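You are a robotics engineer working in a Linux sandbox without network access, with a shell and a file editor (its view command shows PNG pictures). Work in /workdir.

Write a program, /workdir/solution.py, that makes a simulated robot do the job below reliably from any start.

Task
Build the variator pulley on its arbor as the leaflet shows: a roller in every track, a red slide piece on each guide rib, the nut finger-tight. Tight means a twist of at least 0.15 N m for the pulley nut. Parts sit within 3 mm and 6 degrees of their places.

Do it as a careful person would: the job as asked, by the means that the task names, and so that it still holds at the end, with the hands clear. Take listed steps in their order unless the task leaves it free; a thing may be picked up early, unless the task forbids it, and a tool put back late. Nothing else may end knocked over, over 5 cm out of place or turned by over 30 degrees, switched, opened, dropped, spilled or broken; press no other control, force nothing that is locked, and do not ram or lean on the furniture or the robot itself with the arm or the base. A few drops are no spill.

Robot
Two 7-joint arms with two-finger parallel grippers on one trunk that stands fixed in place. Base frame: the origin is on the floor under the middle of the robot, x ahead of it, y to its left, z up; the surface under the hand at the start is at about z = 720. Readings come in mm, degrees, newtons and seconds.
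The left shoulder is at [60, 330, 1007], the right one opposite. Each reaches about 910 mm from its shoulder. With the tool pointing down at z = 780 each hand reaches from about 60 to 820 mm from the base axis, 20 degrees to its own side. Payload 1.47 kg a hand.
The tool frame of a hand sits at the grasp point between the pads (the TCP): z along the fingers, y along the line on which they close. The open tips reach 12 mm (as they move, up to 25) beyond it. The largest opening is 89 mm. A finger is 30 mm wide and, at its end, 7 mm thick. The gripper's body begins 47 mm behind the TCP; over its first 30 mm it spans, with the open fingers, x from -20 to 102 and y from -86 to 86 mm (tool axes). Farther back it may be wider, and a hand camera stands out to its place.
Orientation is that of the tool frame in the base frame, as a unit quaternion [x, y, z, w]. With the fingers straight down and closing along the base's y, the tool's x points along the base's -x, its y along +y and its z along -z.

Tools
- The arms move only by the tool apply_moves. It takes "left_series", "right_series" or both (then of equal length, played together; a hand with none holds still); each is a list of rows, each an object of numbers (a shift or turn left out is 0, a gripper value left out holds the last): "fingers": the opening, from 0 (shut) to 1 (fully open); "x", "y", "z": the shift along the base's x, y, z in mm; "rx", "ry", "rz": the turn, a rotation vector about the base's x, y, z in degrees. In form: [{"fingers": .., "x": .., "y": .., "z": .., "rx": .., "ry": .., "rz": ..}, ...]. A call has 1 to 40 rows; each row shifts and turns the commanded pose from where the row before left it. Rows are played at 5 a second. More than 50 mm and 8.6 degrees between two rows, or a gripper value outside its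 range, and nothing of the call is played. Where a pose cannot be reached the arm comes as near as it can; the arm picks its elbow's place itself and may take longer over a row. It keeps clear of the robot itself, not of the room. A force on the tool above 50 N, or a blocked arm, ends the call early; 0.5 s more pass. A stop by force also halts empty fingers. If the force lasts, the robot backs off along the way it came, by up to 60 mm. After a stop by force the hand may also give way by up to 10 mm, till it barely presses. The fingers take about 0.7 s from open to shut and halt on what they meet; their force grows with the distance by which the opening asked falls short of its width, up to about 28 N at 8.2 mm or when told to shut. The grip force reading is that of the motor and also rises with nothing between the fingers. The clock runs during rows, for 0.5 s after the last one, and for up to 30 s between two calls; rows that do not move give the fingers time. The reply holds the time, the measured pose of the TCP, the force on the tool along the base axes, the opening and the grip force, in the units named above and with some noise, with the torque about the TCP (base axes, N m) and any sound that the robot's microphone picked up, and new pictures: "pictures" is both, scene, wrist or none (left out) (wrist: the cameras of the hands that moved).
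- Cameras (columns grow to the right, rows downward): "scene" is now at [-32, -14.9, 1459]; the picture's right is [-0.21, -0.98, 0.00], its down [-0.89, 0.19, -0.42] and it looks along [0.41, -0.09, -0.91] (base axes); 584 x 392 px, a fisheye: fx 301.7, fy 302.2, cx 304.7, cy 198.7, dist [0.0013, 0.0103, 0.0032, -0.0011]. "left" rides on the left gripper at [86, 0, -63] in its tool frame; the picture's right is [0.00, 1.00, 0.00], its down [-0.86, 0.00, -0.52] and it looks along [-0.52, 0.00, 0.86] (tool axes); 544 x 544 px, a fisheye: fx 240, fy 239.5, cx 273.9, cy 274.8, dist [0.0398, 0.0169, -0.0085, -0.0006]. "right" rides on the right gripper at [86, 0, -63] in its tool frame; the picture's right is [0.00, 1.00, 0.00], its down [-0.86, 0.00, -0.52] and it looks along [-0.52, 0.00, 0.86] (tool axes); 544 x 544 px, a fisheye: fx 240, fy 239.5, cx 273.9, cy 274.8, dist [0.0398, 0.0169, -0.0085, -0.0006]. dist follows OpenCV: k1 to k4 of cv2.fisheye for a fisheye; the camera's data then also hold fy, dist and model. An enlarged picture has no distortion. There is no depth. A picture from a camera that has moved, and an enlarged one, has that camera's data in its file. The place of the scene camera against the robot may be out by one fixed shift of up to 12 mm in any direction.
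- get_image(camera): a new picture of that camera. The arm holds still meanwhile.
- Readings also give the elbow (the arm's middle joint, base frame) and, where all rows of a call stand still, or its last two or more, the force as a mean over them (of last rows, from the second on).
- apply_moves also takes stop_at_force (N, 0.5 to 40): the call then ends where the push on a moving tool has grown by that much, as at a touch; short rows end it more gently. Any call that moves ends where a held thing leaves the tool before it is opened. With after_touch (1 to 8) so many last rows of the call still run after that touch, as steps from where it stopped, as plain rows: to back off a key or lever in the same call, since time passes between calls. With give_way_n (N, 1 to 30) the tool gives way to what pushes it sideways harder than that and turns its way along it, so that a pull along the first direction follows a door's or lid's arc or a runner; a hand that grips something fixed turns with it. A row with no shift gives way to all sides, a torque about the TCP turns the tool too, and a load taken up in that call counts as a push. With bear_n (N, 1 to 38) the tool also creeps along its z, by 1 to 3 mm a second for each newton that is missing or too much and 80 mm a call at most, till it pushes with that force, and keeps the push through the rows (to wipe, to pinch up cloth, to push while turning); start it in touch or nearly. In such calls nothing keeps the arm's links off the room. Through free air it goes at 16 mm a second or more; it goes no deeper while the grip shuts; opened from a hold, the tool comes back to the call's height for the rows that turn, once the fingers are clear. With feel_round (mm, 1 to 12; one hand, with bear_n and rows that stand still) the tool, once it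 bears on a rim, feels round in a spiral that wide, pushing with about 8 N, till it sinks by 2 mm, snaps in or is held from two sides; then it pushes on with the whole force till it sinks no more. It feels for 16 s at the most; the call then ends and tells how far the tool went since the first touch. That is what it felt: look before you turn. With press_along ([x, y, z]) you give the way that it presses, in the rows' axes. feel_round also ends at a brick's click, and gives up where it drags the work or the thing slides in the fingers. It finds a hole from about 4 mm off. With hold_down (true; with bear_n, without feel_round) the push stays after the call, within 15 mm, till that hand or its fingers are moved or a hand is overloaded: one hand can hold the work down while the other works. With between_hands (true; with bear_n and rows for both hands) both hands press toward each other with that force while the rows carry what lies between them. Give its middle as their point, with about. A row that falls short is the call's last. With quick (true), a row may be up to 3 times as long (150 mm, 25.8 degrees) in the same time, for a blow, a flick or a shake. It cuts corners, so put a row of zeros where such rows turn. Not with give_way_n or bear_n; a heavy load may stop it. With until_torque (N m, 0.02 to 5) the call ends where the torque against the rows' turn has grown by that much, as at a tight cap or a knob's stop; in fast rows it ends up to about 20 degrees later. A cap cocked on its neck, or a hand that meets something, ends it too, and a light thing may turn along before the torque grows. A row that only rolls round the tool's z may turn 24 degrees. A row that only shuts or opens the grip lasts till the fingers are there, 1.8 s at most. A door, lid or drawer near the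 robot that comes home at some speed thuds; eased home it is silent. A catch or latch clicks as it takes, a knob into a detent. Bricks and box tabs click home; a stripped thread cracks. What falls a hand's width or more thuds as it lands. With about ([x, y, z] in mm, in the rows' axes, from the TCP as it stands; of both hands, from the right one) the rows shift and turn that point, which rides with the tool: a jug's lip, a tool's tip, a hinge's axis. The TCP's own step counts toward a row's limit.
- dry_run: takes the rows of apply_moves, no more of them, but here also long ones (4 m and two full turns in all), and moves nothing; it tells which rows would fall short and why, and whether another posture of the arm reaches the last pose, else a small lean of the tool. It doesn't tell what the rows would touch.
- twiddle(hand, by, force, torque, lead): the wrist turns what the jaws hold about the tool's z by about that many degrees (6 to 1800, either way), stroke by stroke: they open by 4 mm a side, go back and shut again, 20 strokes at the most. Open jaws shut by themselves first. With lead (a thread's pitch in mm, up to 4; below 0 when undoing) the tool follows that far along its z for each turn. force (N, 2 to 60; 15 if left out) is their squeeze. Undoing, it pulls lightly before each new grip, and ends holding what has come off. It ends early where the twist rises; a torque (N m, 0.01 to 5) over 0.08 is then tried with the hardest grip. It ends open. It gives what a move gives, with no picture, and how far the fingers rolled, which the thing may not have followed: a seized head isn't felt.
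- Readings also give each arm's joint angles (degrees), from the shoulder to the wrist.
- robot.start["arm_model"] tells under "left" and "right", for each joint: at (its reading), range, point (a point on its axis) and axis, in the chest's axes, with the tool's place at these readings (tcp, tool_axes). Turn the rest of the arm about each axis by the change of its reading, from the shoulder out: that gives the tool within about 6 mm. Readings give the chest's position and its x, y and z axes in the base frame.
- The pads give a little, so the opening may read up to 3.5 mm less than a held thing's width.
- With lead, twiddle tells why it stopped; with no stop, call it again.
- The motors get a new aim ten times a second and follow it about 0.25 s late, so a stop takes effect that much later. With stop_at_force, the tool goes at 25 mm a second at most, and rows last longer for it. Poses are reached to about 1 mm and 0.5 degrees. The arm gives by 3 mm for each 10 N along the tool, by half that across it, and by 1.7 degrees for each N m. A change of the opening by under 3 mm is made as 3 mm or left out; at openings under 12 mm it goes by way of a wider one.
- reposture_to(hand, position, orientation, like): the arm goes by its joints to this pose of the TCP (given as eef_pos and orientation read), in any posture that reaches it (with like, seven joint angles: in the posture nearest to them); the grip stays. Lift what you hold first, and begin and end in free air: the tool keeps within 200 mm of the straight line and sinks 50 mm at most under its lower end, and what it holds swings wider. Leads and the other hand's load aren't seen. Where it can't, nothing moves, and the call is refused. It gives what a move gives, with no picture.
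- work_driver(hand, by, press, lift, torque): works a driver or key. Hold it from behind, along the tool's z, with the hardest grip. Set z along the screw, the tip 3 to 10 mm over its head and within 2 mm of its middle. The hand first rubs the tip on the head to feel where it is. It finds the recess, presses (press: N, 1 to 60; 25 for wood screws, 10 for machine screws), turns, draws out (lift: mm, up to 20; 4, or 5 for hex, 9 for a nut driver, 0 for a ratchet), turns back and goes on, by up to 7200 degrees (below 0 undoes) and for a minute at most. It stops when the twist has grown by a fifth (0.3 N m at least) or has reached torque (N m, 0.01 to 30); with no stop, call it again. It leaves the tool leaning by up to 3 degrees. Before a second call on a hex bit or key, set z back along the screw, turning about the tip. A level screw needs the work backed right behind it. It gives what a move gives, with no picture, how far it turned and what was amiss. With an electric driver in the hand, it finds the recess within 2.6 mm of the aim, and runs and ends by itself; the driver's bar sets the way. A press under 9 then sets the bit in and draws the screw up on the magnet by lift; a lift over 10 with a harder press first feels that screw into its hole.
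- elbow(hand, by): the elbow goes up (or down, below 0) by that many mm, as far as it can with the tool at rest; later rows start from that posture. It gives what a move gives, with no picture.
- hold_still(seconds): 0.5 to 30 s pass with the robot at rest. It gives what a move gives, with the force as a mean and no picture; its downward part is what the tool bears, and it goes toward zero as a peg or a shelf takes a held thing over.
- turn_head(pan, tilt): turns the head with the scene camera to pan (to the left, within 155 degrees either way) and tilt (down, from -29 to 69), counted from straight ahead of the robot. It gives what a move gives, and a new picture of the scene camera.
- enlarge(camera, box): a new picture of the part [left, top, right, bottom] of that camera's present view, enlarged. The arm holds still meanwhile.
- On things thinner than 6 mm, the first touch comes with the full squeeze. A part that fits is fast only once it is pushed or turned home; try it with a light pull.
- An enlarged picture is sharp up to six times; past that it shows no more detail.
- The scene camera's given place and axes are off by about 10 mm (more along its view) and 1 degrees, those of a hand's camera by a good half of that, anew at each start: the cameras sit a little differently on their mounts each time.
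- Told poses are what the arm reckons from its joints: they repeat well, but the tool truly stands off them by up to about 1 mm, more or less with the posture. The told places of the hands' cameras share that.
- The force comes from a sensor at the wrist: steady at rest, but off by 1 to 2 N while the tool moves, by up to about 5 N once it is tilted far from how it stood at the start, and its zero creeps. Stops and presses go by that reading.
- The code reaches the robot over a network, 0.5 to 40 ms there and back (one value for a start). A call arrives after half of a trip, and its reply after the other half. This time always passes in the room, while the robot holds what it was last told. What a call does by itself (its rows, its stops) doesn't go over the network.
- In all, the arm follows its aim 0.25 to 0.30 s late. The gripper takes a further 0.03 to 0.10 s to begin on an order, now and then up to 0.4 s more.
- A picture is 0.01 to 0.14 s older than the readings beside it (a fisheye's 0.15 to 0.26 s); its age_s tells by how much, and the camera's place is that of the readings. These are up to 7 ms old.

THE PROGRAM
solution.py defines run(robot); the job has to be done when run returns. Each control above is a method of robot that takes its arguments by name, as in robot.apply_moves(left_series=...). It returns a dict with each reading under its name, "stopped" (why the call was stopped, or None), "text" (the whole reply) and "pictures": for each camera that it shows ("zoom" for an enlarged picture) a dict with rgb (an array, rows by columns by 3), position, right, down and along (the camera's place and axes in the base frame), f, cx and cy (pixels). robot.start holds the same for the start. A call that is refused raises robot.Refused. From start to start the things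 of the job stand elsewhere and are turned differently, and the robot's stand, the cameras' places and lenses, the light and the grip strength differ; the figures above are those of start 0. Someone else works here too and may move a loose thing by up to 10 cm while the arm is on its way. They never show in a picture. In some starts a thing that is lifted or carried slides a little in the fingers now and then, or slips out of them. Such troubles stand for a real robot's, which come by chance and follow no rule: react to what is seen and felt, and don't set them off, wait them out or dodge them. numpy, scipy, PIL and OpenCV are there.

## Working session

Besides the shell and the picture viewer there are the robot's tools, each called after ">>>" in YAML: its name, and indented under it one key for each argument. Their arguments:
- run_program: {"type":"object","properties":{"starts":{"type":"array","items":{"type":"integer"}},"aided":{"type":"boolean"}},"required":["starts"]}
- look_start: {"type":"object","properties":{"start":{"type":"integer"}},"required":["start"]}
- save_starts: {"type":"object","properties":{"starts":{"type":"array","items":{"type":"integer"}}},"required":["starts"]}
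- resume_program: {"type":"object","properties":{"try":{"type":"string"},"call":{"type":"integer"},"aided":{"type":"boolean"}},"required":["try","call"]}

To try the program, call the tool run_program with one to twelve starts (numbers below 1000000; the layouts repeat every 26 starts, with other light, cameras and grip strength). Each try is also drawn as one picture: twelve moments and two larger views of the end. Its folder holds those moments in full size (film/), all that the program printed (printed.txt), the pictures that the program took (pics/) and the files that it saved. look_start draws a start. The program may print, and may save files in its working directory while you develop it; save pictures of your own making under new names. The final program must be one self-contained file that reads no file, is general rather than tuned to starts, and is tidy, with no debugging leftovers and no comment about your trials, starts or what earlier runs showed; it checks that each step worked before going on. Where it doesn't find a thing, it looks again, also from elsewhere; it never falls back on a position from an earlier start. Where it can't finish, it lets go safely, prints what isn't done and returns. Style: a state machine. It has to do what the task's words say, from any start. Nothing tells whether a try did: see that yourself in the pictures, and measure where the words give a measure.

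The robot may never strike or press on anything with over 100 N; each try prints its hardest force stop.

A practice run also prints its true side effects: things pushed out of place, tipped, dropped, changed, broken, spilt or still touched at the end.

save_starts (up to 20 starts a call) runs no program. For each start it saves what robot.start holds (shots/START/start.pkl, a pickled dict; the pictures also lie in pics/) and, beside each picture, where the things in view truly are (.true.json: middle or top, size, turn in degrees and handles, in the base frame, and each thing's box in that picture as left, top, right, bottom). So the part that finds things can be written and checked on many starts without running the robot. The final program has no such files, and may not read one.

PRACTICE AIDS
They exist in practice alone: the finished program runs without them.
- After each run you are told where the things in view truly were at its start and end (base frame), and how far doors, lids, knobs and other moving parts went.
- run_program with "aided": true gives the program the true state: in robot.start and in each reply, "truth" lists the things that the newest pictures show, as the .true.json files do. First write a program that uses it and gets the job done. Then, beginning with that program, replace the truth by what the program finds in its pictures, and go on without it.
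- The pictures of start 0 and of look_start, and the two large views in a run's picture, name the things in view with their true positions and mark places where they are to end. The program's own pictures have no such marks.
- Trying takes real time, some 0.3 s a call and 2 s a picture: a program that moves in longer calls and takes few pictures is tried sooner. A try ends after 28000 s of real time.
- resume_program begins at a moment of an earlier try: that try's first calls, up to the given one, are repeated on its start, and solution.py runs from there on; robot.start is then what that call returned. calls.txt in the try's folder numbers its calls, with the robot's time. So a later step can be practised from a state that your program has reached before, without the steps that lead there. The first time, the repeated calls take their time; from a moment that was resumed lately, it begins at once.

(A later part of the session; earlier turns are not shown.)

```bash
cd /workdir/dev; cat src/20_view* src/25_hand* src/27_find* src/28_relief*
```

```text
# ---------------------------------------------------------------- pictures

def told_pose(picture):
    pose = shift(picture["position"])
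    pose[:3, :3] = Rotation.from_matrix(np.stack([picture[k] for k in ("right", "down", "along")], 1)).as_matrix()
    return pose


def fisheye_pixels(lens, local):
    off_axis = np.maximum(np.hypot(local[:, 0], local[:, 1]), 1e-9)
    theta = np.arctan2(off_axis, local[:, 2])
    bent = theta * (1 + sum(k * theta ** (2 * i + 2) for i, k in enumerate(lens["dist"])))
    return local[:, :2] * (bent / off_axis)[:, None] * [lens["f"], lens["fy"]] + [lens["cx"], lens["cy"]]


def sample(image, pixels):
    """Bilinear values of an image at an array of pixels of shape (rows, columns, 2)."""
    return cv2.remap(image, pixels.astype(np.float32), None, cv2.INTER_LINEAR)


class View:
    """An enlarged picture with its pinhole camera, and the tool pose and opening of its hand."""

    def __init__(self, picture, mount_error):
        self.rgb = np.ascontiguousarray(picture["rgb"])
        self.f, self.centre = picture["f"], np.array([picture["cx"], picture["cy"]])
        self.told = told_pose(picture)
        self.pose = self.told @ mount_error
        self.tool = self.opening = self.grey = None
        self.gradients, self.cache = {}, {}

    def project(self, points):
        local = place(inverse(self.pose), points)
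        return self.centre + self.f * local[..., :2] / np.maximum(local[..., 2:], 1.0)

    def inside(self, pixels, margin=2.0):
        return ((pixels >= margin) & (pixels <= np.subtract(self.rgb.shape[1::-1], 1 + margin))).all(-1)

    def rays(self, pixels):
        flat = (np.asarray(pixels, float) - self.centre) / self.f
        return unit(np.concatenate([flat, np.ones_like(flat[..., :1])], -1) @ self.pose[:3, :3].T)

    def on_level(self, pixels, z):
        """Where the pixels' rays reach the height z."""
        rays, eye = self.rays(pixels), origin(self.pose)
        return eye + rays * (z - eye[2]) / np.minimum(rays[..., 2:], -1e-3)

    def scale(self, point):
        """Pixels to the mm at a point."""
        return self.f / max(place(inverse(self.pose), point)[2], 1.0)

    def gradient(self, blur):
        """The colour gradients along columns and rows, in units of the picture's own grain."""
        if blur not in self.gradients:
            smooth = cv2.GaussianBlur(np.log(self.rgb.astype(np.float32) + 30), (0, 0), blur)
            dx, dy = (cv2.Sobel(smooth, cv2.CV_32F, *order) / 8 for order in ((1, 0), (0, 1)))
            grain = max(float(np.median(np.sqrt((dx ** 2 + dy ** 2).sum(2)))), 0.004 / blur)
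            self.gradients[blur] = dx / grain, dy / grain
        return self.gradients[blur]

    def contrast(self, pixels, normals, offsets, blur):
        """How strong an edge across the normals is at each offset from the pixels."""
        spots = pixels[:, None] + offsets[:, None] * normals[:, None]
        dx, dy = (sample(g, spots) for g in self.gradient(blur))
        nx, ny = (normals[:, k, None, None].astype(np.float32) for k in range(2))
        across = np.sqrt(((dx * nx + dy * ny) ** 2).sum(2))
        along = np.sqrt(((dx * ny - dy * nx) ** 2).sum(2))
        return across, np.maximum(across - 1.5 * along, 0)

    def crests(self):
        """How clear an edge runs through each pixel (0 to 1), and twice the angle of its normal."""
        if "crests" not in self.cache:
            dx, dy = self.gradient(1.3)
            cosine, sine = (dx ** 2 - dy ** 2).sum(2), 2 * (dx * dy).sum(2)
            power, doubled = np.hypot(cosine, sine), np.arctan2(sine, cosine)
            grid = np.indices(power.shape)[::-1].transpose(1, 2, 0)
            normal = np.stack([np.cos(doubled / 2), np.sin(doubled / 2)], -1)
            crest = (power >= sample(power, grid + normal)) & (power >= sample(power, grid - normal))
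            self.cache["crests"] = crest * power / (power + 25), doubled
        return self.cache["crests"]

    def nearness(self, reach):
        """For each of eight directions of the normal, how near a clear edge is: 0 to 1, fading over reach pixels."""
        reach = max(2, round(reach))
        if reach not in self.cache:
            clear, doubled = self.crests()
            disc = cv2.getStructuringElement(cv2.MORPH_ELLIPSE, (reach | 1, reach | 1))
            layers = [cv2.dilate(clear * np.maximum(np.cos(doubled - k * math.pi / 4), 0) ** 3, disc) for k in range(8)]
            self.cache[reach] = np.float16([cv2.GaussianBlur(layer, (0, 0), reach / 3) for layer in layers])
        return self.cache[reach]


def visible_edges(shape, pose, view, screens, step):
    """Edge points of the shape that the view shows (shape frame), their pixels and pixel normals."""
    eye = origin(view.pose)
    points, directions = shape.edges(place(inverse(pose), eye), step)
    world = place(pose, points)
    pixels = view.project(world)
    seen = view.inside(pixels, 3)
    for screen, screen_pose in screens:
        back = inverse(screen_pose)
        seen[seen] = ~screen.hides(place(back, eye), place(back, world[seen]))
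    along = view.project(world + 0.1 * directions @ pose[:3, :3].T) - pixels
    seen &= np.linalg.norm(along, axis=1) > 0.025 * view.scale(origin(pose))
    return points[seen], pixels[seen], unit(along[seen, ::-1] * [1, -1])


def edge_peaks(view, pixels, normals, reach, blur, keep=4):
    """Offsets and strengths (0 to 1) of the strongest edges within reach along each normal."""
    spacing = max(0.5, blur / 2)
    count = math.ceil(reach / spacing) + 1
    offsets = np.arange(-count, count + 1) * spacing
    across, aligned = view.contrast(pixels, normals, offsets, blur)
    before, here, after = across[:, :-2], across[:, 1:-1], across[:, 2:]
    strength = np.where((here > before) & (here >= after), aligned[:, 1:-1] ** 2, 0)
    strength = strength / (strength + 12)
    found = offsets[1:-1] + spacing * np.clip(0.5 * (before - after) / np.minimum(before - 2 * here + after, -1e-6), -1, 1)
    best = np.argsort(-strength, 1)[:, :keep]
    return np.take_along_axis(found, best, 1), np.take_along_axis(strength, best, 1)


def soft_match(offsets, strengths, moved, sigma):
    """For edge points moved along their normals: how far the likeliest edges lie, and how sure that is."""
    gaps = offsets - moved[:, None]
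    weights = strengths * np.exp(-0.5 * (gaps / sigma) ** 2)
    total = weights.sum(1)
    return (weights * gaps).sum(1) / (total + 1e-9), total / (total + 0.3), weights.max(1)


def fit(shape, pose, views, screens=(), reach=3.0, loose=(5, 5, 5, 20, 20, 20), points=260):
    """Fits the shape's edges to the pictures. Returns the pose, and the share of edges found in the worst direction.

    reach is how far the edges may lie from where they are expected, and loose how far the pose may
    be off, along and about the base axes. screens are the (shape, pose) pairs that may be in the way.
    """
    start, stiffness = pose, 1 / np.square(np.maximum(loose, 1e-3))
    step = max(0.7, 14 * shape.radius / points)
    while True:
        lines, middle = [], origin(pose)
        for view in views:
            scale = view.scale(middle)
            fine = max(1.5 / scale, 0.2)
            sigma = max(reach / 2, fine) * scale
            local, pixels, normals = visible_edges(shape, pose, view, [*screens, *hand_screens(view)], step)
            if len(local) > 5:
                blur = 1.3 if sigma < 6 else 2.6
                lines.append((view, scale, sigma, local, pixels, normals,
                              *edge_peaks(view, pixels, normals, 2.5 * sigma, blur)))
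        if not lines:
            return pose, 0.0
        for narrow in (1.0, 1.0, 0.8, 0.65):
            drift = np.r_[origin(pose) - origin(start), rotation_vector(pose @ inverse(start))]
            matrix, pull, found, wanted = np.diag(stiffness), -stiffness * drift, np.zeros((2, 2)), np.eye(2)
            for view, scale, sigma, local, pixels, normals, offsets, strengths in lines:
                world = place(pose, local)
                now = view.project(world)
                gap, sure, best = soft_match(offsets, strengths, ((now - pixels) * normals).sum(1), sigma * narrow)
                depth = (world - origin(view.pose)) @ view.pose[:3, 2]
                slope = np.c_[view.f * normals, -((now - view.centre) * normals).sum(1)] @ view.pose[:3, :3].T
                slope /= depth[:, None]
                rows = np.c_[slope, np.radians(np.cross(world - origin(pose), slope))]
                weighted = rows * (sure / (2 * sigma) ** 2)[:, None]
                matrix, pull = matrix + weighted.T @ rows, pull + weighted.T @ gap
                found, wanted = found + (normals.T * best) @ normals, wanted + normals.T @ normals
            change = np.linalg.solve(matrix, pull)
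            pose = shift(change[:3]) @ turn_about(origin(pose), change[3:]) @ pose
        if reach < 0.3:
            return pose, float(np.linalg.eigvals(np.linalg.solve(wanted, found)).real.min())
        reach *= 0.55


def search(shape, poses, offsets, views, screens=(), reach=1.5):
    """Tries each pose at each offset. Returns (score, pose at its best offset) pairs, the best first."""
    found = []
    for pose in poses:
        total, count = np.zeros(len(offsets)), 5
        for view in views:
            points, _, normals = visible_edges(shape, pose, view, [*screens, *hand_screens(view)], shape.radius / 6)
            pixels = view.project(place(pose, points) + offsets[:, None])
            inside = view.inside(pixels)
            column, row = np.moveaxis((pixels * inside[..., None] + 0.5).astype(int), -1, 0)
            layer = np.round(np.arctan2(normals[:, 1], normals[:, 0]) * 8 / math.pi).astype(int) % 8
            nearness = view.nearness(reach * view.scale(origin(poses[0])))
            total, count = total + (nearness[layer, row, column] * inside).sum(1, float), count + len(points)
        found.append((total.max() / count, shift(offsets[total.argmax()]) @ pose))
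    return sorted(found, key=lambda pair: -pair[0])
# ---------------------------------------------------------------- the hand

FULL_OPENING, PAD_HALF = 88.8, 15.0


def tip_depth(opening):
    """How far the finger tips reach beyond the tool's origin: they swing on 55 mm links."""
    return math.sqrt(55.0 ** 2 - (opening / 2 - 8.9) ** 2) - 29.9


def rounded(half_width, z0, z1, radius):
    """The outline of a rectangle with rounded corners."""
    x, low, high = half_width - radius, z0 + radius, z1 - radius
    return [np.add(centre, radius * heading(90 * k + 30 * i)[:2])
            for k, centre in enumerate(((x, high), (-x, high), (-x, low), (x, low))) for i in range(4)]


def finger_poses(opening):
    """The fingers' frames in the tool frame: the origin in the middle of a pad's lower edge, y outwards."""
    splay = turn_about((0, 0, -20), 0.15 * X)
    return [turn(side * Z) @ shift(0, opening / 2, tip_depth(opening)) @ splay for side in (0, 180)]


FINGER_SOLIDS = [slab(rounded(14.73, -38.45, -0.95, 2.9), 0.11, 2.2), slab(rounded(15.74, -38.55, 0.35, 3.5), 2.2, 7.2),
                 box(-7.67, 7.67, 6, 14.15, -36, -11.1)]
FINGER_SCREEN = Shape(box(-16.2, 16.2, -0.35, 7.8, -40, 0.8), box(-8.3, 8.3, 6, 15, -40, -10.5), box(-15, 15, 2, 36, -75, -38))


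def hand_screens(view):
    """What of its own hand is in a camera's way."""
    return [] if view.tool is None else [(FINGER_SCREEN, view.tool @ pose) for pose in finger_poses(view.opening)]


def true_mount(views, mount):
    """The camera's true pose in the tool frame and the quality of that fit, from pictures of the open fingers."""
    fingers = Shape(*[place(pose, faces) for pose in finger_poses(views[0].opening) for faces in FINGER_SOLIDS])
    for view in views:
        view.pose, view.tool = mount, None
    offsets = lattice(spread(14, 1.4), spread(14, 1.4), spread(24, 3)) @ mount[:3, :3].T
    pose = search(fingers, [np.eye(4)], offsets, views, reach=2.0)[0][1]
    pose, score = fit(fingers, pose, views, reach=2.0, loose=(5, 5, 5, 1, 1, 1), points=1500)
    return inverse(pose) @ mount, score


def shell(x0, x1, y0, y1, z0, z1, step):
    """Points at most a step apart on the faces of a box."""
    low, high = (x0, y0, z0), (x1, y1, z1)
    points = lattice(*[np.linspace(a, b, math.ceil((b - a) / step) + 1) for a, b in zip(low, high)])
    return points[((points == low) | (points == high)).any(1)]


@lru_cache
def hand_points(opening, coarse=1):
    """Points on the fingers and on the rest of the hand, in the tool frame."""
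    finger = np.r_[shell(-15.3, 15.3, 0, 7.2, -16, 0, 2.6 * coarse), shell(-15.3, 15.3, 0, 7.2, -38, -20, 4 * coarse),
                   shell(-8, 8, 9, 11, -9, -6, 3 * coarse), shell(-8, 8, 11, 14.2, -36, -11, 4 * coarse)]
    knuckle = shell(-16, 16, 2, 38, -70, -40, 8 * coarse)
    body = np.r_[shell(-20, 20, -84, 84, -77, -47, 12 * coarse), shell(-42, 42, -66, 66, -230, -77, 22 * coarse),
                 shell(20, 112, -26, 26, -100, -47, 12 * coarse)]
    fingers, knuckles = (np.concatenate([place(pose, part) for pose in finger_poses(opening)]) for part in (finger, knuckle))
    return fingers, np.r_[knuckles, body]
# ---------------------------------------------------------------- finding things

def tints(rgb):
    """Redness, blueness and brightness on a log scale."""
    level = np.log(cv2.GaussianBlur(rgb, (0, 0), 1.0).astype(np.float32) + 12)
    return np.stack([level[..., 0] - level[..., 1], level[..., 2] - level[..., 1], level[..., 1]], -1)


def grey_of(views):
    """The redness and blueness that a camera gives the concrete of the bench."""
    values = np.concatenate([tints(view.rgb)[::4, ::4].reshape(-1, 3) for view in views])
    values = values[(values[:, 2] > np.median(values[:, 2])) & (values[:, 2] < 5.45), :2]
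    grey = np.array([0.05, -0.07])
    for radius in (0.2, 0.12, 0.08, 0.08):
        near = np.linalg.norm(values - grey, axis=1) < radius
        grey = np.median(values[near], 0) if near.any() else grey
    return grey


def colour_masks(view):
    if "masks" not in view.cache:
        red, blue, bright = np.moveaxis(tints(view.rgb) - [*view.grey, 0], -1, 0)
        neutral = (np.abs(red) < 0.15) & (np.abs(blue) < 0.16)
        view.cache["masks"] = {
            "blue": (blue > 0.36) & (blue + 0.8 * red > 0.12),
            "teal": (red < -0.18) & (blue > 0.05) & (blue + 0.8 * red < 0.08),
            "red": (red > 0.5) & (red + blue > 0.3),
            "orange": (red > 0.24) & (blue < -0.12) & (np.abs(red + blue - 0.08) < 0.18),
            "brass": (blue < -0.42) & (blue + 2.4 * red < -0.12),
            "wood": (blue - red < -0.19) & (red > 0.04) & (red < 0.3) & (blue > -0.45),
            "black": neutral & (bright < np.percentile(bright, 70) - 0.42),
            "steel": neutral}
    return view.cache["masks"]


def plan_view(view, image, centre, radius):
    """An image of the view redrawn as seen from above on the level of the centre, and the place of each new pixel."""
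    side = spread(radius, 1)
    points = (lattice(side, side, [0]) + centre).reshape(len(side), len(side), 3)
    return sample(np.float32(image), view.project(points)), points


def disc_mean(image, radius):
    disc = cv2.getStructuringElement(cv2.MORPH_ELLIPSE, (2 * radius + 1,) * 2).astype(np.float32)
    return cv2.GaussianBlur(cv2.filter2D(image, -1, disc / disc.sum()), (0, 0), radius / 5)


def knots(view, scale):
    """How much sharp edges of all directions gather at each pixel, away from what is coloured."""
    masks = colour_masks(view)
    coloured = np.uint8(masks["blue"] | masks["red"] | masks["brass"] | masks["teal"])
    plain = 1 - cv2.dilate(coloured, np.ones((round(5 * scale) + 2,) * 2))
    clear, doubled = view.crests()
    even, *lopsided = (cv2.GaussianBlur(clear ** 2 * plain * w, (0, 0), 7 * scale) for w in (1, np.cos(doubled), np.sin(doubled)))
    return (even - np.hypot(*lopsided)) * scale * np.minimum(2 * cv2.GaussianBlur(np.float32(masks["steel"]), (0, 0), 5 * scale), 1)


def spots(kind, views, centre, radius):
    """Where about, near a point, all the views show something like the kind: (point, likeness) pairs, the likeliest first.

    A single view cannot tell the height, so the usual one is taken.
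    """
    height, size, least = kind.blob
    levels = [TABLE + height] if len(views) < 2 or kind.level else TABLE + np.arange(2, 115, 4)
    plans = []
    for view in views:
        image = knots(view, view.scale(centre)) if kind.colour == "steel" else colour_masks(view)[kind.colour]
        layers = [plan_view(view, image, (*centre[:2], z), radius + size) for z in levels]
        plans.append([plan if kind.colour == "steel" else disc_mean(plan, size) for plan, _ in layers])
    likeness = np.prod(np.maximum(plans, 0), 0).ravel() ** (1 / len(views)) / least
    points, found = np.reshape([points for _, points in layers], (-1, 3)), []
    left = np.nonzero(likeness > 1)[0]
    while len(left) and len(found) < 12:
        best = left[likeness[left].argmax()]
        found.append((points[best], float(likeness[best])))
        for view in views:
            left = left[off_ray(points[left], origin(view.pose), points[best]) > 1.2 * kind.shape.radius]
    return [(point, value) for point, value in found if apart(point, centre) < radius]


def locate(kind, point, views, screens=()):
    """The pose of a thing whose middle is within some mm of a point, and the quality of that fit."""
    shape = kind.shape
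    reach = max(1.5, shape.radius / 22)
    if kind.level:
        point, loose = np.r_[point[:2], TABLE + shape.middle[2]], (15, 15, 2, 0.3, 0.3, 20)
        wide = lattice(spread(8 * reach, reach), spread(8 * reach, reach), [0])
    else:
        ray, loose = turn(turn_onto(Z, sum(origin(view.pose) - point for view in views))), (5, 5, 5, 20, 20, 20)
        side = spread(15, 1.85) if kind.colour == "steel" else spread((6 if kind.big else 4) * reach, reach)
        wide = place(ray, lattice(side, side, spread(8 * reach, 2 * reach)))

    def best_fit(poses, offsets, count):
        found = search(shape, poses, offsets, views, screens, reach)[:count]
        return max((fit(shape, pose, views, screens, 1.2 * reach, loose) for _, pose in found), key=lambda pair: pair[1])

    fits = [best_fit([shift(point) @ rest @ shift(-shape.middle) for rest in kind.rests], wide, 3)]
    if kind.twists:
        fits.append(best_fit([fits[0][0] @ twist for twist in kind.twists], lattice(*[spread(1, 1)] * 3), 4))
    return max(fits, key=lambda pair: pair[1])


def label_behind(pose, views):
    """Whether the label of the arbor's base lies towards the pose's y."""
    lead = 0.0
    for view in views:
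        points = lattice(spread(30, 3), [-62, -58, -54, 54, 58, 62], [11.5])
        points = points[~ARBOR.shape.hides(place(inverse(pose), origin(view.pose)), points)]
        teal = sample(np.float32(colour_masks(view)["teal"]), view.project(place(pose, points))[None])[0]
        lead += ((0.5 - teal) * np.sign(points[:, 1])).sum()
    return lead > 0


def pose_in_hand(kind, expected, view):
    """The pose of a held part in the tool frame, and the quality of that fit. The pads hold it in their plane."""
    view = copy.copy(view)
    view.pose, view.tool = inverse(view.tool) @ view.pose, np.eye(4)
    loose = (2, 0.3, 2, 6, 15, 20 if kind.big else 6)
    swings = [turn_about(origin(expected), a * Y) @ expected for a in spread(32, 8)]
    guesses = [expected, search(kind.shape, swings, lattice(spread(8, 0.8), [0], spread(8, 0.8)), [view], reach=0.8)[0][1]]
    return max((fit(kind.shape, guess, [view], reach=1.5, loose=loose) for guess in guesses), key=lambda pair: pair[1])
# ---------------------------------------------------------------- keeping clear

class Relief:
    """The bench and what stands on it, as heights over a grid of 1 mm."""

    CORNER, SIZE = np.array([100, -800]), (1100, 1600)

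    def __init__(self, solids):
        self.heights, self.widened = np.full(self.SIZE, TABLE, np.float32), {}
        faces = np.concatenate([np.empty((0, 3, 3)), *[place(pose, shape.faces) for shape, pose in solids]])
        tops = faces[..., 2].max(1)
        corners = ((faces[..., :2] - self.CORNER)[..., ::-1] * 8).round().astype(np.int32)
        for i in np.argsort(tops):
            cv2.fillConvexPoly(self.heights, corners[i], max(float(tops[i]), TABLE), shift=3)

    def under(self, x, y, margin=0):
        """The greatest heights within a margin of places."""
        if margin not in self.widened:
            side = 2 * margin + 1
            self.widened[margin] = cv2.dilate(self.heights, cv2.getStructuringElement(cv2.MORPH_ELLIPSE, (side, side)))
        row, column = (np.clip(v + np.float32(0.5 - corner), 0, size - 1).astype(np.int32)
                       for v, corner, size in zip((x, y), self.CORNER, self.SIZE))
        return self.widened[margin][row, column]

    def first_touch(self, eye, point):
        """Where a small thing that is seen towards a point would lie: there, or on something higher before it."""
        ray = np.linspace(point + (eye - point) * 80 / (eye[2] - point[2]), point, 60)
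        touches = ray[:, 2] < np.minimum(self.under(ray[:, 0], ray[:, 1]) + 4, TABLE + SHAFT_TOP)
        return ray[touches.argmax() if touches.any() else -1]

    def gaps(self, poses, points, margin):
        """For each pose, the least height over the relief of points in its frame."""
        points, gaps = np.float32(np.c_[points, np.ones(len(points))]).T, np.empty(len(poses))
        for first in range(0, len(poses), 500):
            x, y, z = (np.float32(poses[first:first + 500])[:, k] @ points for k in range(3))
            gaps[first:first + 500] = (z - self.under(x, y, margin)).min(1)
        return gaps

    def hand_gaps(self, poses, opening, margin=1, least=-5.0):
        """For each tool pose, how far the hand could sink. Gaps under the least are only rough."""
        poses = np.asarray(poses)
        gaps = np.full(len(poses), np.inf)
        for coarse in (5, 1):
            fingers, rest = hand_points(round(opening), coarse)
            open_ = gaps >= least
            gaps[open_] = np.minimum(self.gaps(poses[open_], fingers, margin), self.gaps(poses[open_], rest, margin + 4) - 4)
        return gaps
```

```bash
cd /workdir/dev; cat src/30_arm* src/35_bench*
```

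```text
# ---------------------------------------------------------------- arms

ROW_SHIFT, ROW_TURN = 45.0, 8.0
FULL_STRETCH, CRUISE = 638.0, TABLE + 160
UPRIGHT_POSTURE = np.array([0.0, -8.0, 0.0, 126.0, 0.0, 62.0, 0.0])


class Trouble(Exception):
    """A step did not go as planned; the state machine takes a fresh look."""


def waypoints(start, goal, step=ROW_SHIFT):
    """Poses one row apart from start to goal."""
    (spin0, lean0), (spin1, lean1) = spin_and_lean(start), spin_and_lean(goal)
    spin = wrap(spin1 - spin0)
    swing = abs(spin) + np.linalg.norm(lean1 - lean0)
    count = max(1, math.ceil(distance(start, goal) / step), math.ceil(swing / ROW_TURN))
    return [tool_pose(origin(start) + t * (origin(goal) - origin(start)), spin0 + t * spin,
                      lean0 + t * (lean1 - lean0)) for t in np.arange(1, count + 1) / count]


class Arm:
    """One arm: its readings, a model of its joints, and its moves."""

    def __init__(self, robot, name):
        self.robot, self.name = robot, name
        model = robot.start["arm_model"][name]
        chest = np.array(robot.start["chest position"])
        self.rest = np.array(model["at"])
        self.limits = np.array(model["range"])
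        self.pivots, self.axes = np.array(model["point"]) + chest, unit(model["axis"])
        self.rest_pose = shift(np.array(model["tcp"]) + chest)
        self.rest_pose[:3, :3] = Rotation.from_matrix(np.transpose(model["tool_axes"])).as_matrix()
        self.shoulder = self.pivots[0]
        self.sense = np.sign(self.axes[0, 2])
        self.lens = robot.start["pictures"][name]
        self.read(robot.start)
        self.aim = self.pose
        self.mounts = [inverse(self.pose) @ told_pose(self.lens)]
        self.mount_error, self.grey = np.eye(4), None
        side = np.sign(self.shoulder[1])
        self.home = tool_pose((400, 430 * side, 1000), 120 * side)

    def read(self, reply):
        name = self.name
        self.pose = shift(reply[name + "_eef_pos"])
        self.pose[:3, :3] = Rotation.from_quat(reply[name + "_orientation"]).as_matrix()
        self.joints = np.array(reply[name + "_joint angles"])
        self.force = np.array(reply[name + "_force"])
        self.torque = np.array(reply[name + "_wrist_torque"])
        self.opening = reply[name + "_grip_width"]
        self.squeeze = reply[name + "_grasp_force"]
        return reply

    def forward(self, joints):
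        """The tool's pose at these joint angles, and the joints' pivots and axes."""
        carried, pivots, axes = np.eye(4), np.empty((7, 3)), np.empty((7, 3))
        for i in range(7):
            pivots[i], axes[i] = place(carried, self.pivots[i]), carried[:3, :3] @ self.axes[i]
            joint = turn((joints[i] - self.rest[i]) * self.axes[i])
            joint[:3, 3] = self.pivots[i] - joint[:3, :3] @ self.pivots[i]
            carried = carried @ joint
        return carried @ self.rest_pose, pivots, axes

    def follow(self, joints, poses):
        """The joint angles after following the poses with least joint motion; None where that fails."""
        joints = np.array(joints, float)
        for goal in poses:
            for _ in range(12):
                pose, pivots, axes = self.forward(joints)
                miss = np.r_[origin(goal) - origin(pose), 300 * np.radians(rotation_vector(goal @ inverse(pose)))]
                if np.linalg.norm(miss) < 0.7:
                    break
                jacobian = np.vstack([np.cross(axes, origin(pose) - pivots).T, 300 * axes.T])
                joints += np.degrees(jacobian.T @ np.linalg.solve(jacobian @ jacobian.T + 25 * np.eye(6), miss))
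            else:
                return None
            clear = np.minimum(joints - self.limits[:, 0], self.limits[:, 1] - joints)
            if clear.min() < 2 or joints[3] < 26 or pivots[:, 2].min() < TABLE + 85:
                return None
        return joints

    def upright(self, goal):
        """The posture high over the bench, elbow up, from which the goal lies straight ahead."""
        bearing = azimuth(origin(goal) - 250 * goal[:3, 2] - self.shoulder)
        joints = UPRIGHT_POSTURE.copy()
        joints[0] = self.sense * np.clip(bearing, -60, 60)
        joints[6] = np.clip(self.sense * wrap(self.sense * joints[0] - spin_and_lean(goal)[0]), -170, 170)
        return joints

    def posture(self, goal):
        """The joint angles, elbow up, that reach the goal; None if it is out of reach."""
        joints = self.upright(goal)
        return self.follow(joints, waypoints(self.forward(joints)[0], goal, 90))

    def strain(self, poses):
        """How awkward tool poses are: leaning, near full stretch or near the end of the wrist's roll."""
        axis = poses[..., :3, 2]
        wrist = origin(poses) - 247 * axis - self.shoulder
        along = (wrist * axis).sum(-1)
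        across = wrist - along[..., None] * axis
        stretch = np.hypot(along, np.linalg.norm(across, axis=-1) - 76)
        roll, lean = (np.degrees(np.arccos(np.clip(cosine, -1, 1)))
                      for cosine in ((unit(across) * poses[..., :3, 0]).sum(-1), -axis[..., 2]))
        strain = lean / 20 + np.maximum(stretch + 20 - FULL_STRETCH, 0) / 10 + np.maximum(roll - 145, 0) / 15
        return np.where((stretch < FULL_STRETCH) & (stretch > 210) & (roll < 168) & (lean < 66), strain, np.inf)

    def hover(self, pose):
        """A pose high over the pose, from which the arm can go down to it; None if there is none."""
        inwards = unit((self.shoulder - origin(pose)) * [1, 1, 0])
        for back in (0, 15, 35):
            high = at(pose, np.r_[pose[:2, 3], max(CRUISE, pose[2, 3] + 25)] + back * inwards)
            joints = self.posture(high) if np.isfinite(self.strain(high)) else None
            if joints is not None:
                return None if self.follow(joints, [raised(pose, 25), pose]) is None else high
        return None

    def reposture(self, joints):
        pose = self.forward(joints)[0]
        quaternion = Rotation.from_matrix(pose[:3, :3]).as_quat()
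        try:
            stop = self.read(self.robot.reposture_to(hand=self.name, position=origin(pose).tolist(),
                                                     orientation=quaternion.tolist(), like=joints.tolist()))["stopped"]
        except self.robot.Refused as refusal:
            stop = refusal
        self.aim = self.pose if stop else pose
        if stop:
            raise Trouble(f"the {self.name} arm could not change its posture: {stop}")

    def travel(self, goal, relief):
        """Moves high over the bench: straight if that ends in a good posture, else by the joints."""
        def clear(poses):
            return relief.hand_gaps(poses, FULL_OPENING, 4).min() > 12

        joints = self.posture(goal)
        if joints is None:
            raise Trouble(f"the {self.name} arm cannot reach {origin(goal).round()}")
        rows = waypoints(self.pose, goal)
        after = self.follow(self.joints, rows)
        if after is None or len(rows) > 14 or np.abs(after - joints).max() > 25 or not clear(rows):
            if not clear([self.forward(between)[0] for between in np.linspace(self.joints, joints, 30)]):
                self.reposture(self.upright(self.pose))
                self.reposture(self.upright(goal))
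            self.reposture(joints)
        else:
            self.go(goal)

    def play(self, poses, opening=None, **options):
        """Moves through the poses, a row each. Returns why it stopped early, or None.

        The rows are steps of the commanded pose, so the arm keeps a reckoning of that as its aim.
        """
        for first in range(0, len(poses), 40):
            rows = []
            for pose in poses[first:first + 40]:
                step = np.r_[origin(pose) - origin(self.aim), rotation_vector(pose @ inverse(self.aim))]
                rows.append(dict(zip(("x", "y", "z", "rx", "ry", "rz"), step.round(4).tolist())))
                self.aim = pose
            if opening is not None:
                rows[0]["fingers"] = float(np.clip(opening / FULL_OPENING, 0, 1))
            stop = self.read(self.robot.apply_moves(**{self.name + "_series": rows}, **options))["stopped"]
            if stop:
                return stop
        return None

    def go(self, *goals, opening=None, step=ROW_SHIFT):
        """Moves through free air."""
        stop = self.play([row for a, b in zip((self.aim, *goals), goals) for row in waypoints(a, b, step)], opening)
        if stop or distance(self.pose, self.aim) > 12:
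            self.aim = self.pose
            raise Trouble(f"the {self.name} arm stopped: {stop or 'it fell short'}")

    def feel(self, goal, force, step=2.0):
        """Moves slowly to the goal. Returns whether it met something on the way."""
        way = unit(origin(goal) - origin(self.aim))
        met = bool(self.play(waypoints(self.aim, goal, step), stop_at_force=force))
        if met:
            self.aim = shift(way * ((origin(self.pose) - origin(goal)) @ way)) @ goal
        return met

    def feel_round(self):
        """Lets a part that bears on the end of the shaft find it, and slides it down."""
        self.play([self.aim], bear_n=3, feel_round=3, press_along=[0, 0, -1])
        self.aim = self.pose

    def grip(self, opening):
        self.play([self.aim], opening)

    def rest_for(self, seconds=0.5):
        self.read(self.robot.hold_still(seconds=seconds))

    def mount(self):
        """The camera's told pose in the tool frame."""
        mounts = np.array(self.mounts)
        mount = shift(mounts[:, :3, 3].mean(0))
        mount[:3, :3] = Rotation.from_matrix(mounts[:, :3, :3]).mean().as_matrix()
        return mount

    def look(self, points, margin=0.0):
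        """An enlarged picture of the points, with a margin in mm around them."""
        camera = self.pose @ self.mount() @ self.mount_error
        local = place(inverse(camera), np.reshape(points, (-1, 3)))
        pixels = fisheye_pixels(self.lens, local)
        half = np.ptp(pixels, axis=0).max() / 2 + margin * self.lens["f"] / np.linalg.norm(local, axis=1).min()
        half = np.clip(half, 44, 170)
        size = self.lens["rgb"].shape[1::-1]
        middle = np.clip((pixels.min(0) + pixels.max(0)) / 2, half, np.subtract(size, half + 1))
        frame = np.r_[middle - half, middle + half].round().astype(int).tolist()
        picture = self.robot.enlarge(camera=self.name, box=frame)["pictures"]["zoom"]
        view = View(picture, self.mount_error)
        self.mounts.append(inverse(self.pose) @ view.told)
        view.tool, view.opening, view.grey = view.told @ inverse(self.mount()), self.opening, self.grey
        return view

    def calibrate(self):
        """Finds the camera's true mount and colour cast."""
        self.rest_for()
        views = [self.look([place(self.pose, (0, side * FULL_OPENING / 2, -4))], 38) for side in (-1, 1)]
        mount, score = true_mount(views, self.mount())
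        if score < 0.35:
            raise Trouble(f"the {self.name} camera does not show its fingers clearly")
        self.mount_error, self.grey = inverse(self.mount()) @ mount, grey_of(views)

    def vantages(self, point, far, ahead, sides, relief, spin):
        """Tool poses near that spin that show a point to the camera from so far, from angles to either side."""
        outwards = unit((point - self.shoulder) * [1, 1, 0])
        sights = [shift(-origin(self.mount()) - far * unit([-ahead, math.tan(math.radians(side)), 1])) for side in sides]
        twists, leans_ = lattice(spread(180, 15), [0, 10, 20, 30]).T
        poses = np.array([tool_pose(point, spin + twist, lean * np.cross(outwards, Z)) @ sights
                          for twist, lean in zip(twists, leans_)])
        costs = self.strain(poses).max(1) + np.abs(twists) / 90
        for i in np.argsort(costs)[:np.isfinite(costs).sum()]:
            if relief.hand_gaps(poses[i], FULL_OPENING, 4).min() > 15 and all(self.posture(p) is not None for p in poses[i]):
                return sorted(poses[i], key=lambda pose: distance(pose, self.pose))
        return []
# ---------------------------------------------------------------- what is known of the bench

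SURE = 0.32


@dataclass(eq=False)
class Lead:
    """A place where something of a colour was glimpsed."""

    colour: str
    point: np.ndarray
    likeness: float


class Bench:
    """The loose things as they were last seen, the leads on others, and the seats that are filled."""

    def __init__(self):
        self.things, self.leads, self.built = [], [], []
        self.pulley_on_arbor = None

    def one(self, kind):
        return next((thing for thing in self.things if thing.kind is kind), None)

    def seat_pose(self, seat):
        arbor, pulley = self.one(ARBOR).pose, self.pulley_on_arbor
        if seat.kind is PULLEY and pulley is not None:
            return arbor @ pulley
        if seat.kind is PLATE:
            pulley = at(turn(azimuth(pulley[:, 0]) * Z), origin(PULLEY_SEAT.pose))
        return (arbor @ pulley if seat.carrier is PULLEY else arbor) @ seat.pose

    def fitted(self):
        return [Thing(seat.kind, self.seat_pose(seat)) for seat in self.built if self.one(ARBOR)]

    def relief(self, without=None):
        solids = [(thing.kind.shape, thing.pose) for thing in self.things + self.fitted() if thing is not without]
        board = self.one(ROLLER_BOARD)
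        return Relief(solids + [(SURROUNDINGS, board.pose)] if board else solids)

    def screens(self, kind):
        """What may hide some of a thing of this kind."""
        return [(thing.kind.shape, thing.pose) for thing in [t for t in self.things if t.kind.big] + self.fitted()
                if thing.kind is not kind]

    def free_spot(self, relief):
        """A bare place in front of the boards that both arms reach."""
        points = place(self.one(ROLLER_BOARD).pose, lattice(np.arange(-260, -150, 15), spread(500, 15), [0]))
        points = points[np.argsort(apart(points, (470, 0, 0)))]
        room = cv2.distanceTransform(np.uint8(relief.heights <= TABLE), cv2.DIST_L2, 3)
        room = room[tuple(np.clip(points[:, :2] - relief.CORNER, 0, np.subtract(relief.SIZE, 1)).astype(int).T)]
        for lead in self.leads:
            room = np.minimum(room, apart(points, lead.point))
        return np.r_[points[np.argmax(np.minimum(room, 90) - 0.25 * apart(points, (470, 0, 0))), :2], TABLE]

    def targets(self, seat, to_seat, relief):
        """The poses in which a part may be let go, at its seat or on the bench, and how far it may fall."""
        kind = seat.kind
        if to_seat:
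            poses = [self.seat_pose(seat) @ shift(run, 0, 0) for run in seat.runs]
            return np.concatenate([kind.alike(pose) for pose in poses]), seat.fall
        lying = at(seat.pose, 0)
        spot = self.free_spot(relief) - Z * place(lying, kind.shape.corners)[:, 2].min()
        poses = [shift(spot) @ spin @ lying for spin in spins(*{ROLLER: (6, 180), SLIDE: (12,), NUT: (3, 60)}.get(kind, (1,)))]
        return np.concatenate([kind.alike(pose) for pose in poses]), 8 if kind is ROLLER else 0.5

    def note_leads(self, view, kinds, centre, radius):
        """Notes what a view shows of things that are not known yet."""
        relief = self.relief()
        for kind in {kind.colour: kind for kind in kinds}.values():
            for point, likeness in spots(kind, [view], centre, radius):
                point = relief.first_touch(origin(view.pose), point)
                known = [lead.point for lead in self.leads if lead.colour == kind.colour]
                known += [thing.middle for thing in self.things if thing.kind.colour == kind.colour]
                if not self.explained(kind, point, view) and all(apart(point, other) > 1.2 * kind.shape.radius for other in known):
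                    self.leads.append(Lead(kind.colour, point, likeness))

    def explained(self, kind, point, view):
        """Whether what a view shows at a point belongs to the surroundings, to the assembly or to a known thing."""
        eye, board = origin(view.pose), self.one(ROLLER_BOARD)
        if board and SURROUNDINGS.hides(place(inverse(board.pose), eye), place(inverse(board.pose), [point]))[0]:
            return True
        owners = [(thing, 0.8) for thing in self.fitted() if thing.kind is kind]
        owners += [(thing, 0.6 if thing.kind is ARBOR else 1.1) for thing in self.things + self.fitted()
                   if kind.colour == "steel" and thing.kind.colour != "wood"]
        return any(off_ray(thing.middle, eye, point) < share * thing.kind.shape.radius for thing, share in owners)

    def study(self, views, kind, centre):
        """Replaces what was known around a point by what close views of it show."""
        radius = 40 + 0.3 * kind.shape.radius
        kinds = [other for other in BIG_THINGS if other.colour == kind.colour] if kind.big else SMALL_PARTS
        colours = {other.colour: other for other in kinds}
        former = [thing for thing in self.things if thing.kind in kinds and apart(thing.middle, centre) < radius - 8]
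        self.things = [thing for thing in self.things if thing not in former]
        self.leads = [lead for lead in self.leads if lead.colour not in colours or apart(lead.point, centre) > radius - 14]
        if len(views) < 2:
            return
        relief = self.relief()
        fits = [(thing.kind, *fit(thing.kind.shape, thing.pose, views, self.screens(thing.kind)))
                for thing in former if not thing.kind.level]
        for colour, example in colours.items():
            points = [point for point, _ in spots(example, views, centre, radius)[:3]]
            for point in points or [centre.copy()] * (colour == kind.colour):
                if not self.explained(example, point, views[0]):
                    point[2] = max(min(point[2], relief.under(*point[:2], 8) + 14), TABLE + example.blob[0])
                    fits += [(other, *locate(other, point, views, self.screens(other))) for other in kinds if other.colour == colour]
        boards = Relief([(thing.kind.shape, thing.pose) for thing in self.things if thing.kind.colour == "wood"])
        for found, pose, score in sorted(fits, key=lambda entry: -entry[2]):
            thing = Thing(found, pose @ turn(180 * Z) if found is ARBOR and label_behind(pose, views) else pose)
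            if score > SURE and thing.middle[2] > boards.under(*thing.middle[:2]) - 2:
                self.admit(thing)

    def admit(self, new):
        alike = [thing for thing in self.things + self.fitted() if thing.kind.colour == new.kind.colour]
        if all(np.linalg.norm(new.middle - thing.middle) > 0.8 * new.kind.shape.radius for thing in alike):
            self.things.append(new)
            self.leads = [lead for lead in self.leads
                          if lead.colour != new.kind.colour or apart(lead.point, new.middle) > 1.3 * new.kind.shape.radius]

    def track_assembly(self, views):
        """Refits the arbor and the pulley on it. Returns whether they are where they were thought to be."""
        arbor = self.one(ARBOR)
        level = at(turn(azimuth(arbor.pose[:, 0]) * Z), origin(arbor.pose))
        pose, score = fit(ARBOR.shape, level, views, self.screens(ARBOR), 4.0, (5, 5, 1, 0.3, 0.3, 5), 700)
        if score < SURE:
            return False
        arbor.pose = pose
        if self.pulley_on_arbor is not None:
            screens, pulley = self.screens(PULLEY), pose @ self.pulley_on_arbor
            turned = search(PULLEY.shape, [pulley @ turn(a * Z) for a in spread(56, 2)], np.zeros((1, 3)), views[:1], screens)[0][1]
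            pulley, score = max((fit(PULLEY.shape, guess, views, screens, 2.0, (2, 2, 1, 1, 1, 5), 700)
                                 for guess in (pulley, turned)), key=lambda pair: pair[1])
            self.pulley_on_arbor = inverse(pose) @ pulley
        return True

    def sight(self, seat, views):
        """Finds the part that was let go last at its seat. Returns it, or None."""
        kind, thing = seat.kind, self.one(seat.kind)
        self.track_assembly(views)
        screens = self.screens(kind)
        pose, score = fit(kind.shape, self.seat_pose(seat), views, screens)
        if score < SURE + 0.1 or kind is NUT:
            pose, score = max((pose, score), locate(kind, thing.middle, views, screens), key=lambda pair: pair[1])
        if score < SURE:
            return None
        thing.pose = pose
        return thing

    def misfit(self, seat, pose):
        """How far a pose is off a seat, in mm and in degrees."""
        expected = self.seat_pose(seat)
        pose = min(seat.kind.alike(pose), key=lambda other: np.abs(other - expected).sum())
        turned = np.linalg.norm(rotation_vector(inverse(pose) @ expected))
        return distance(pose, expected), turned if seat.kind in (SLIDE, PLATE) else angle(pose[:3, 2], expected[:3, 2])

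    def book(self, seat, thing):
        self.things.remove(thing)
        self.built.append(seat)
        if seat.kind is PULLEY:
            self.pulley_on_arbor = inverse(self.one(ARBOR).pose) @ thing.pose
```

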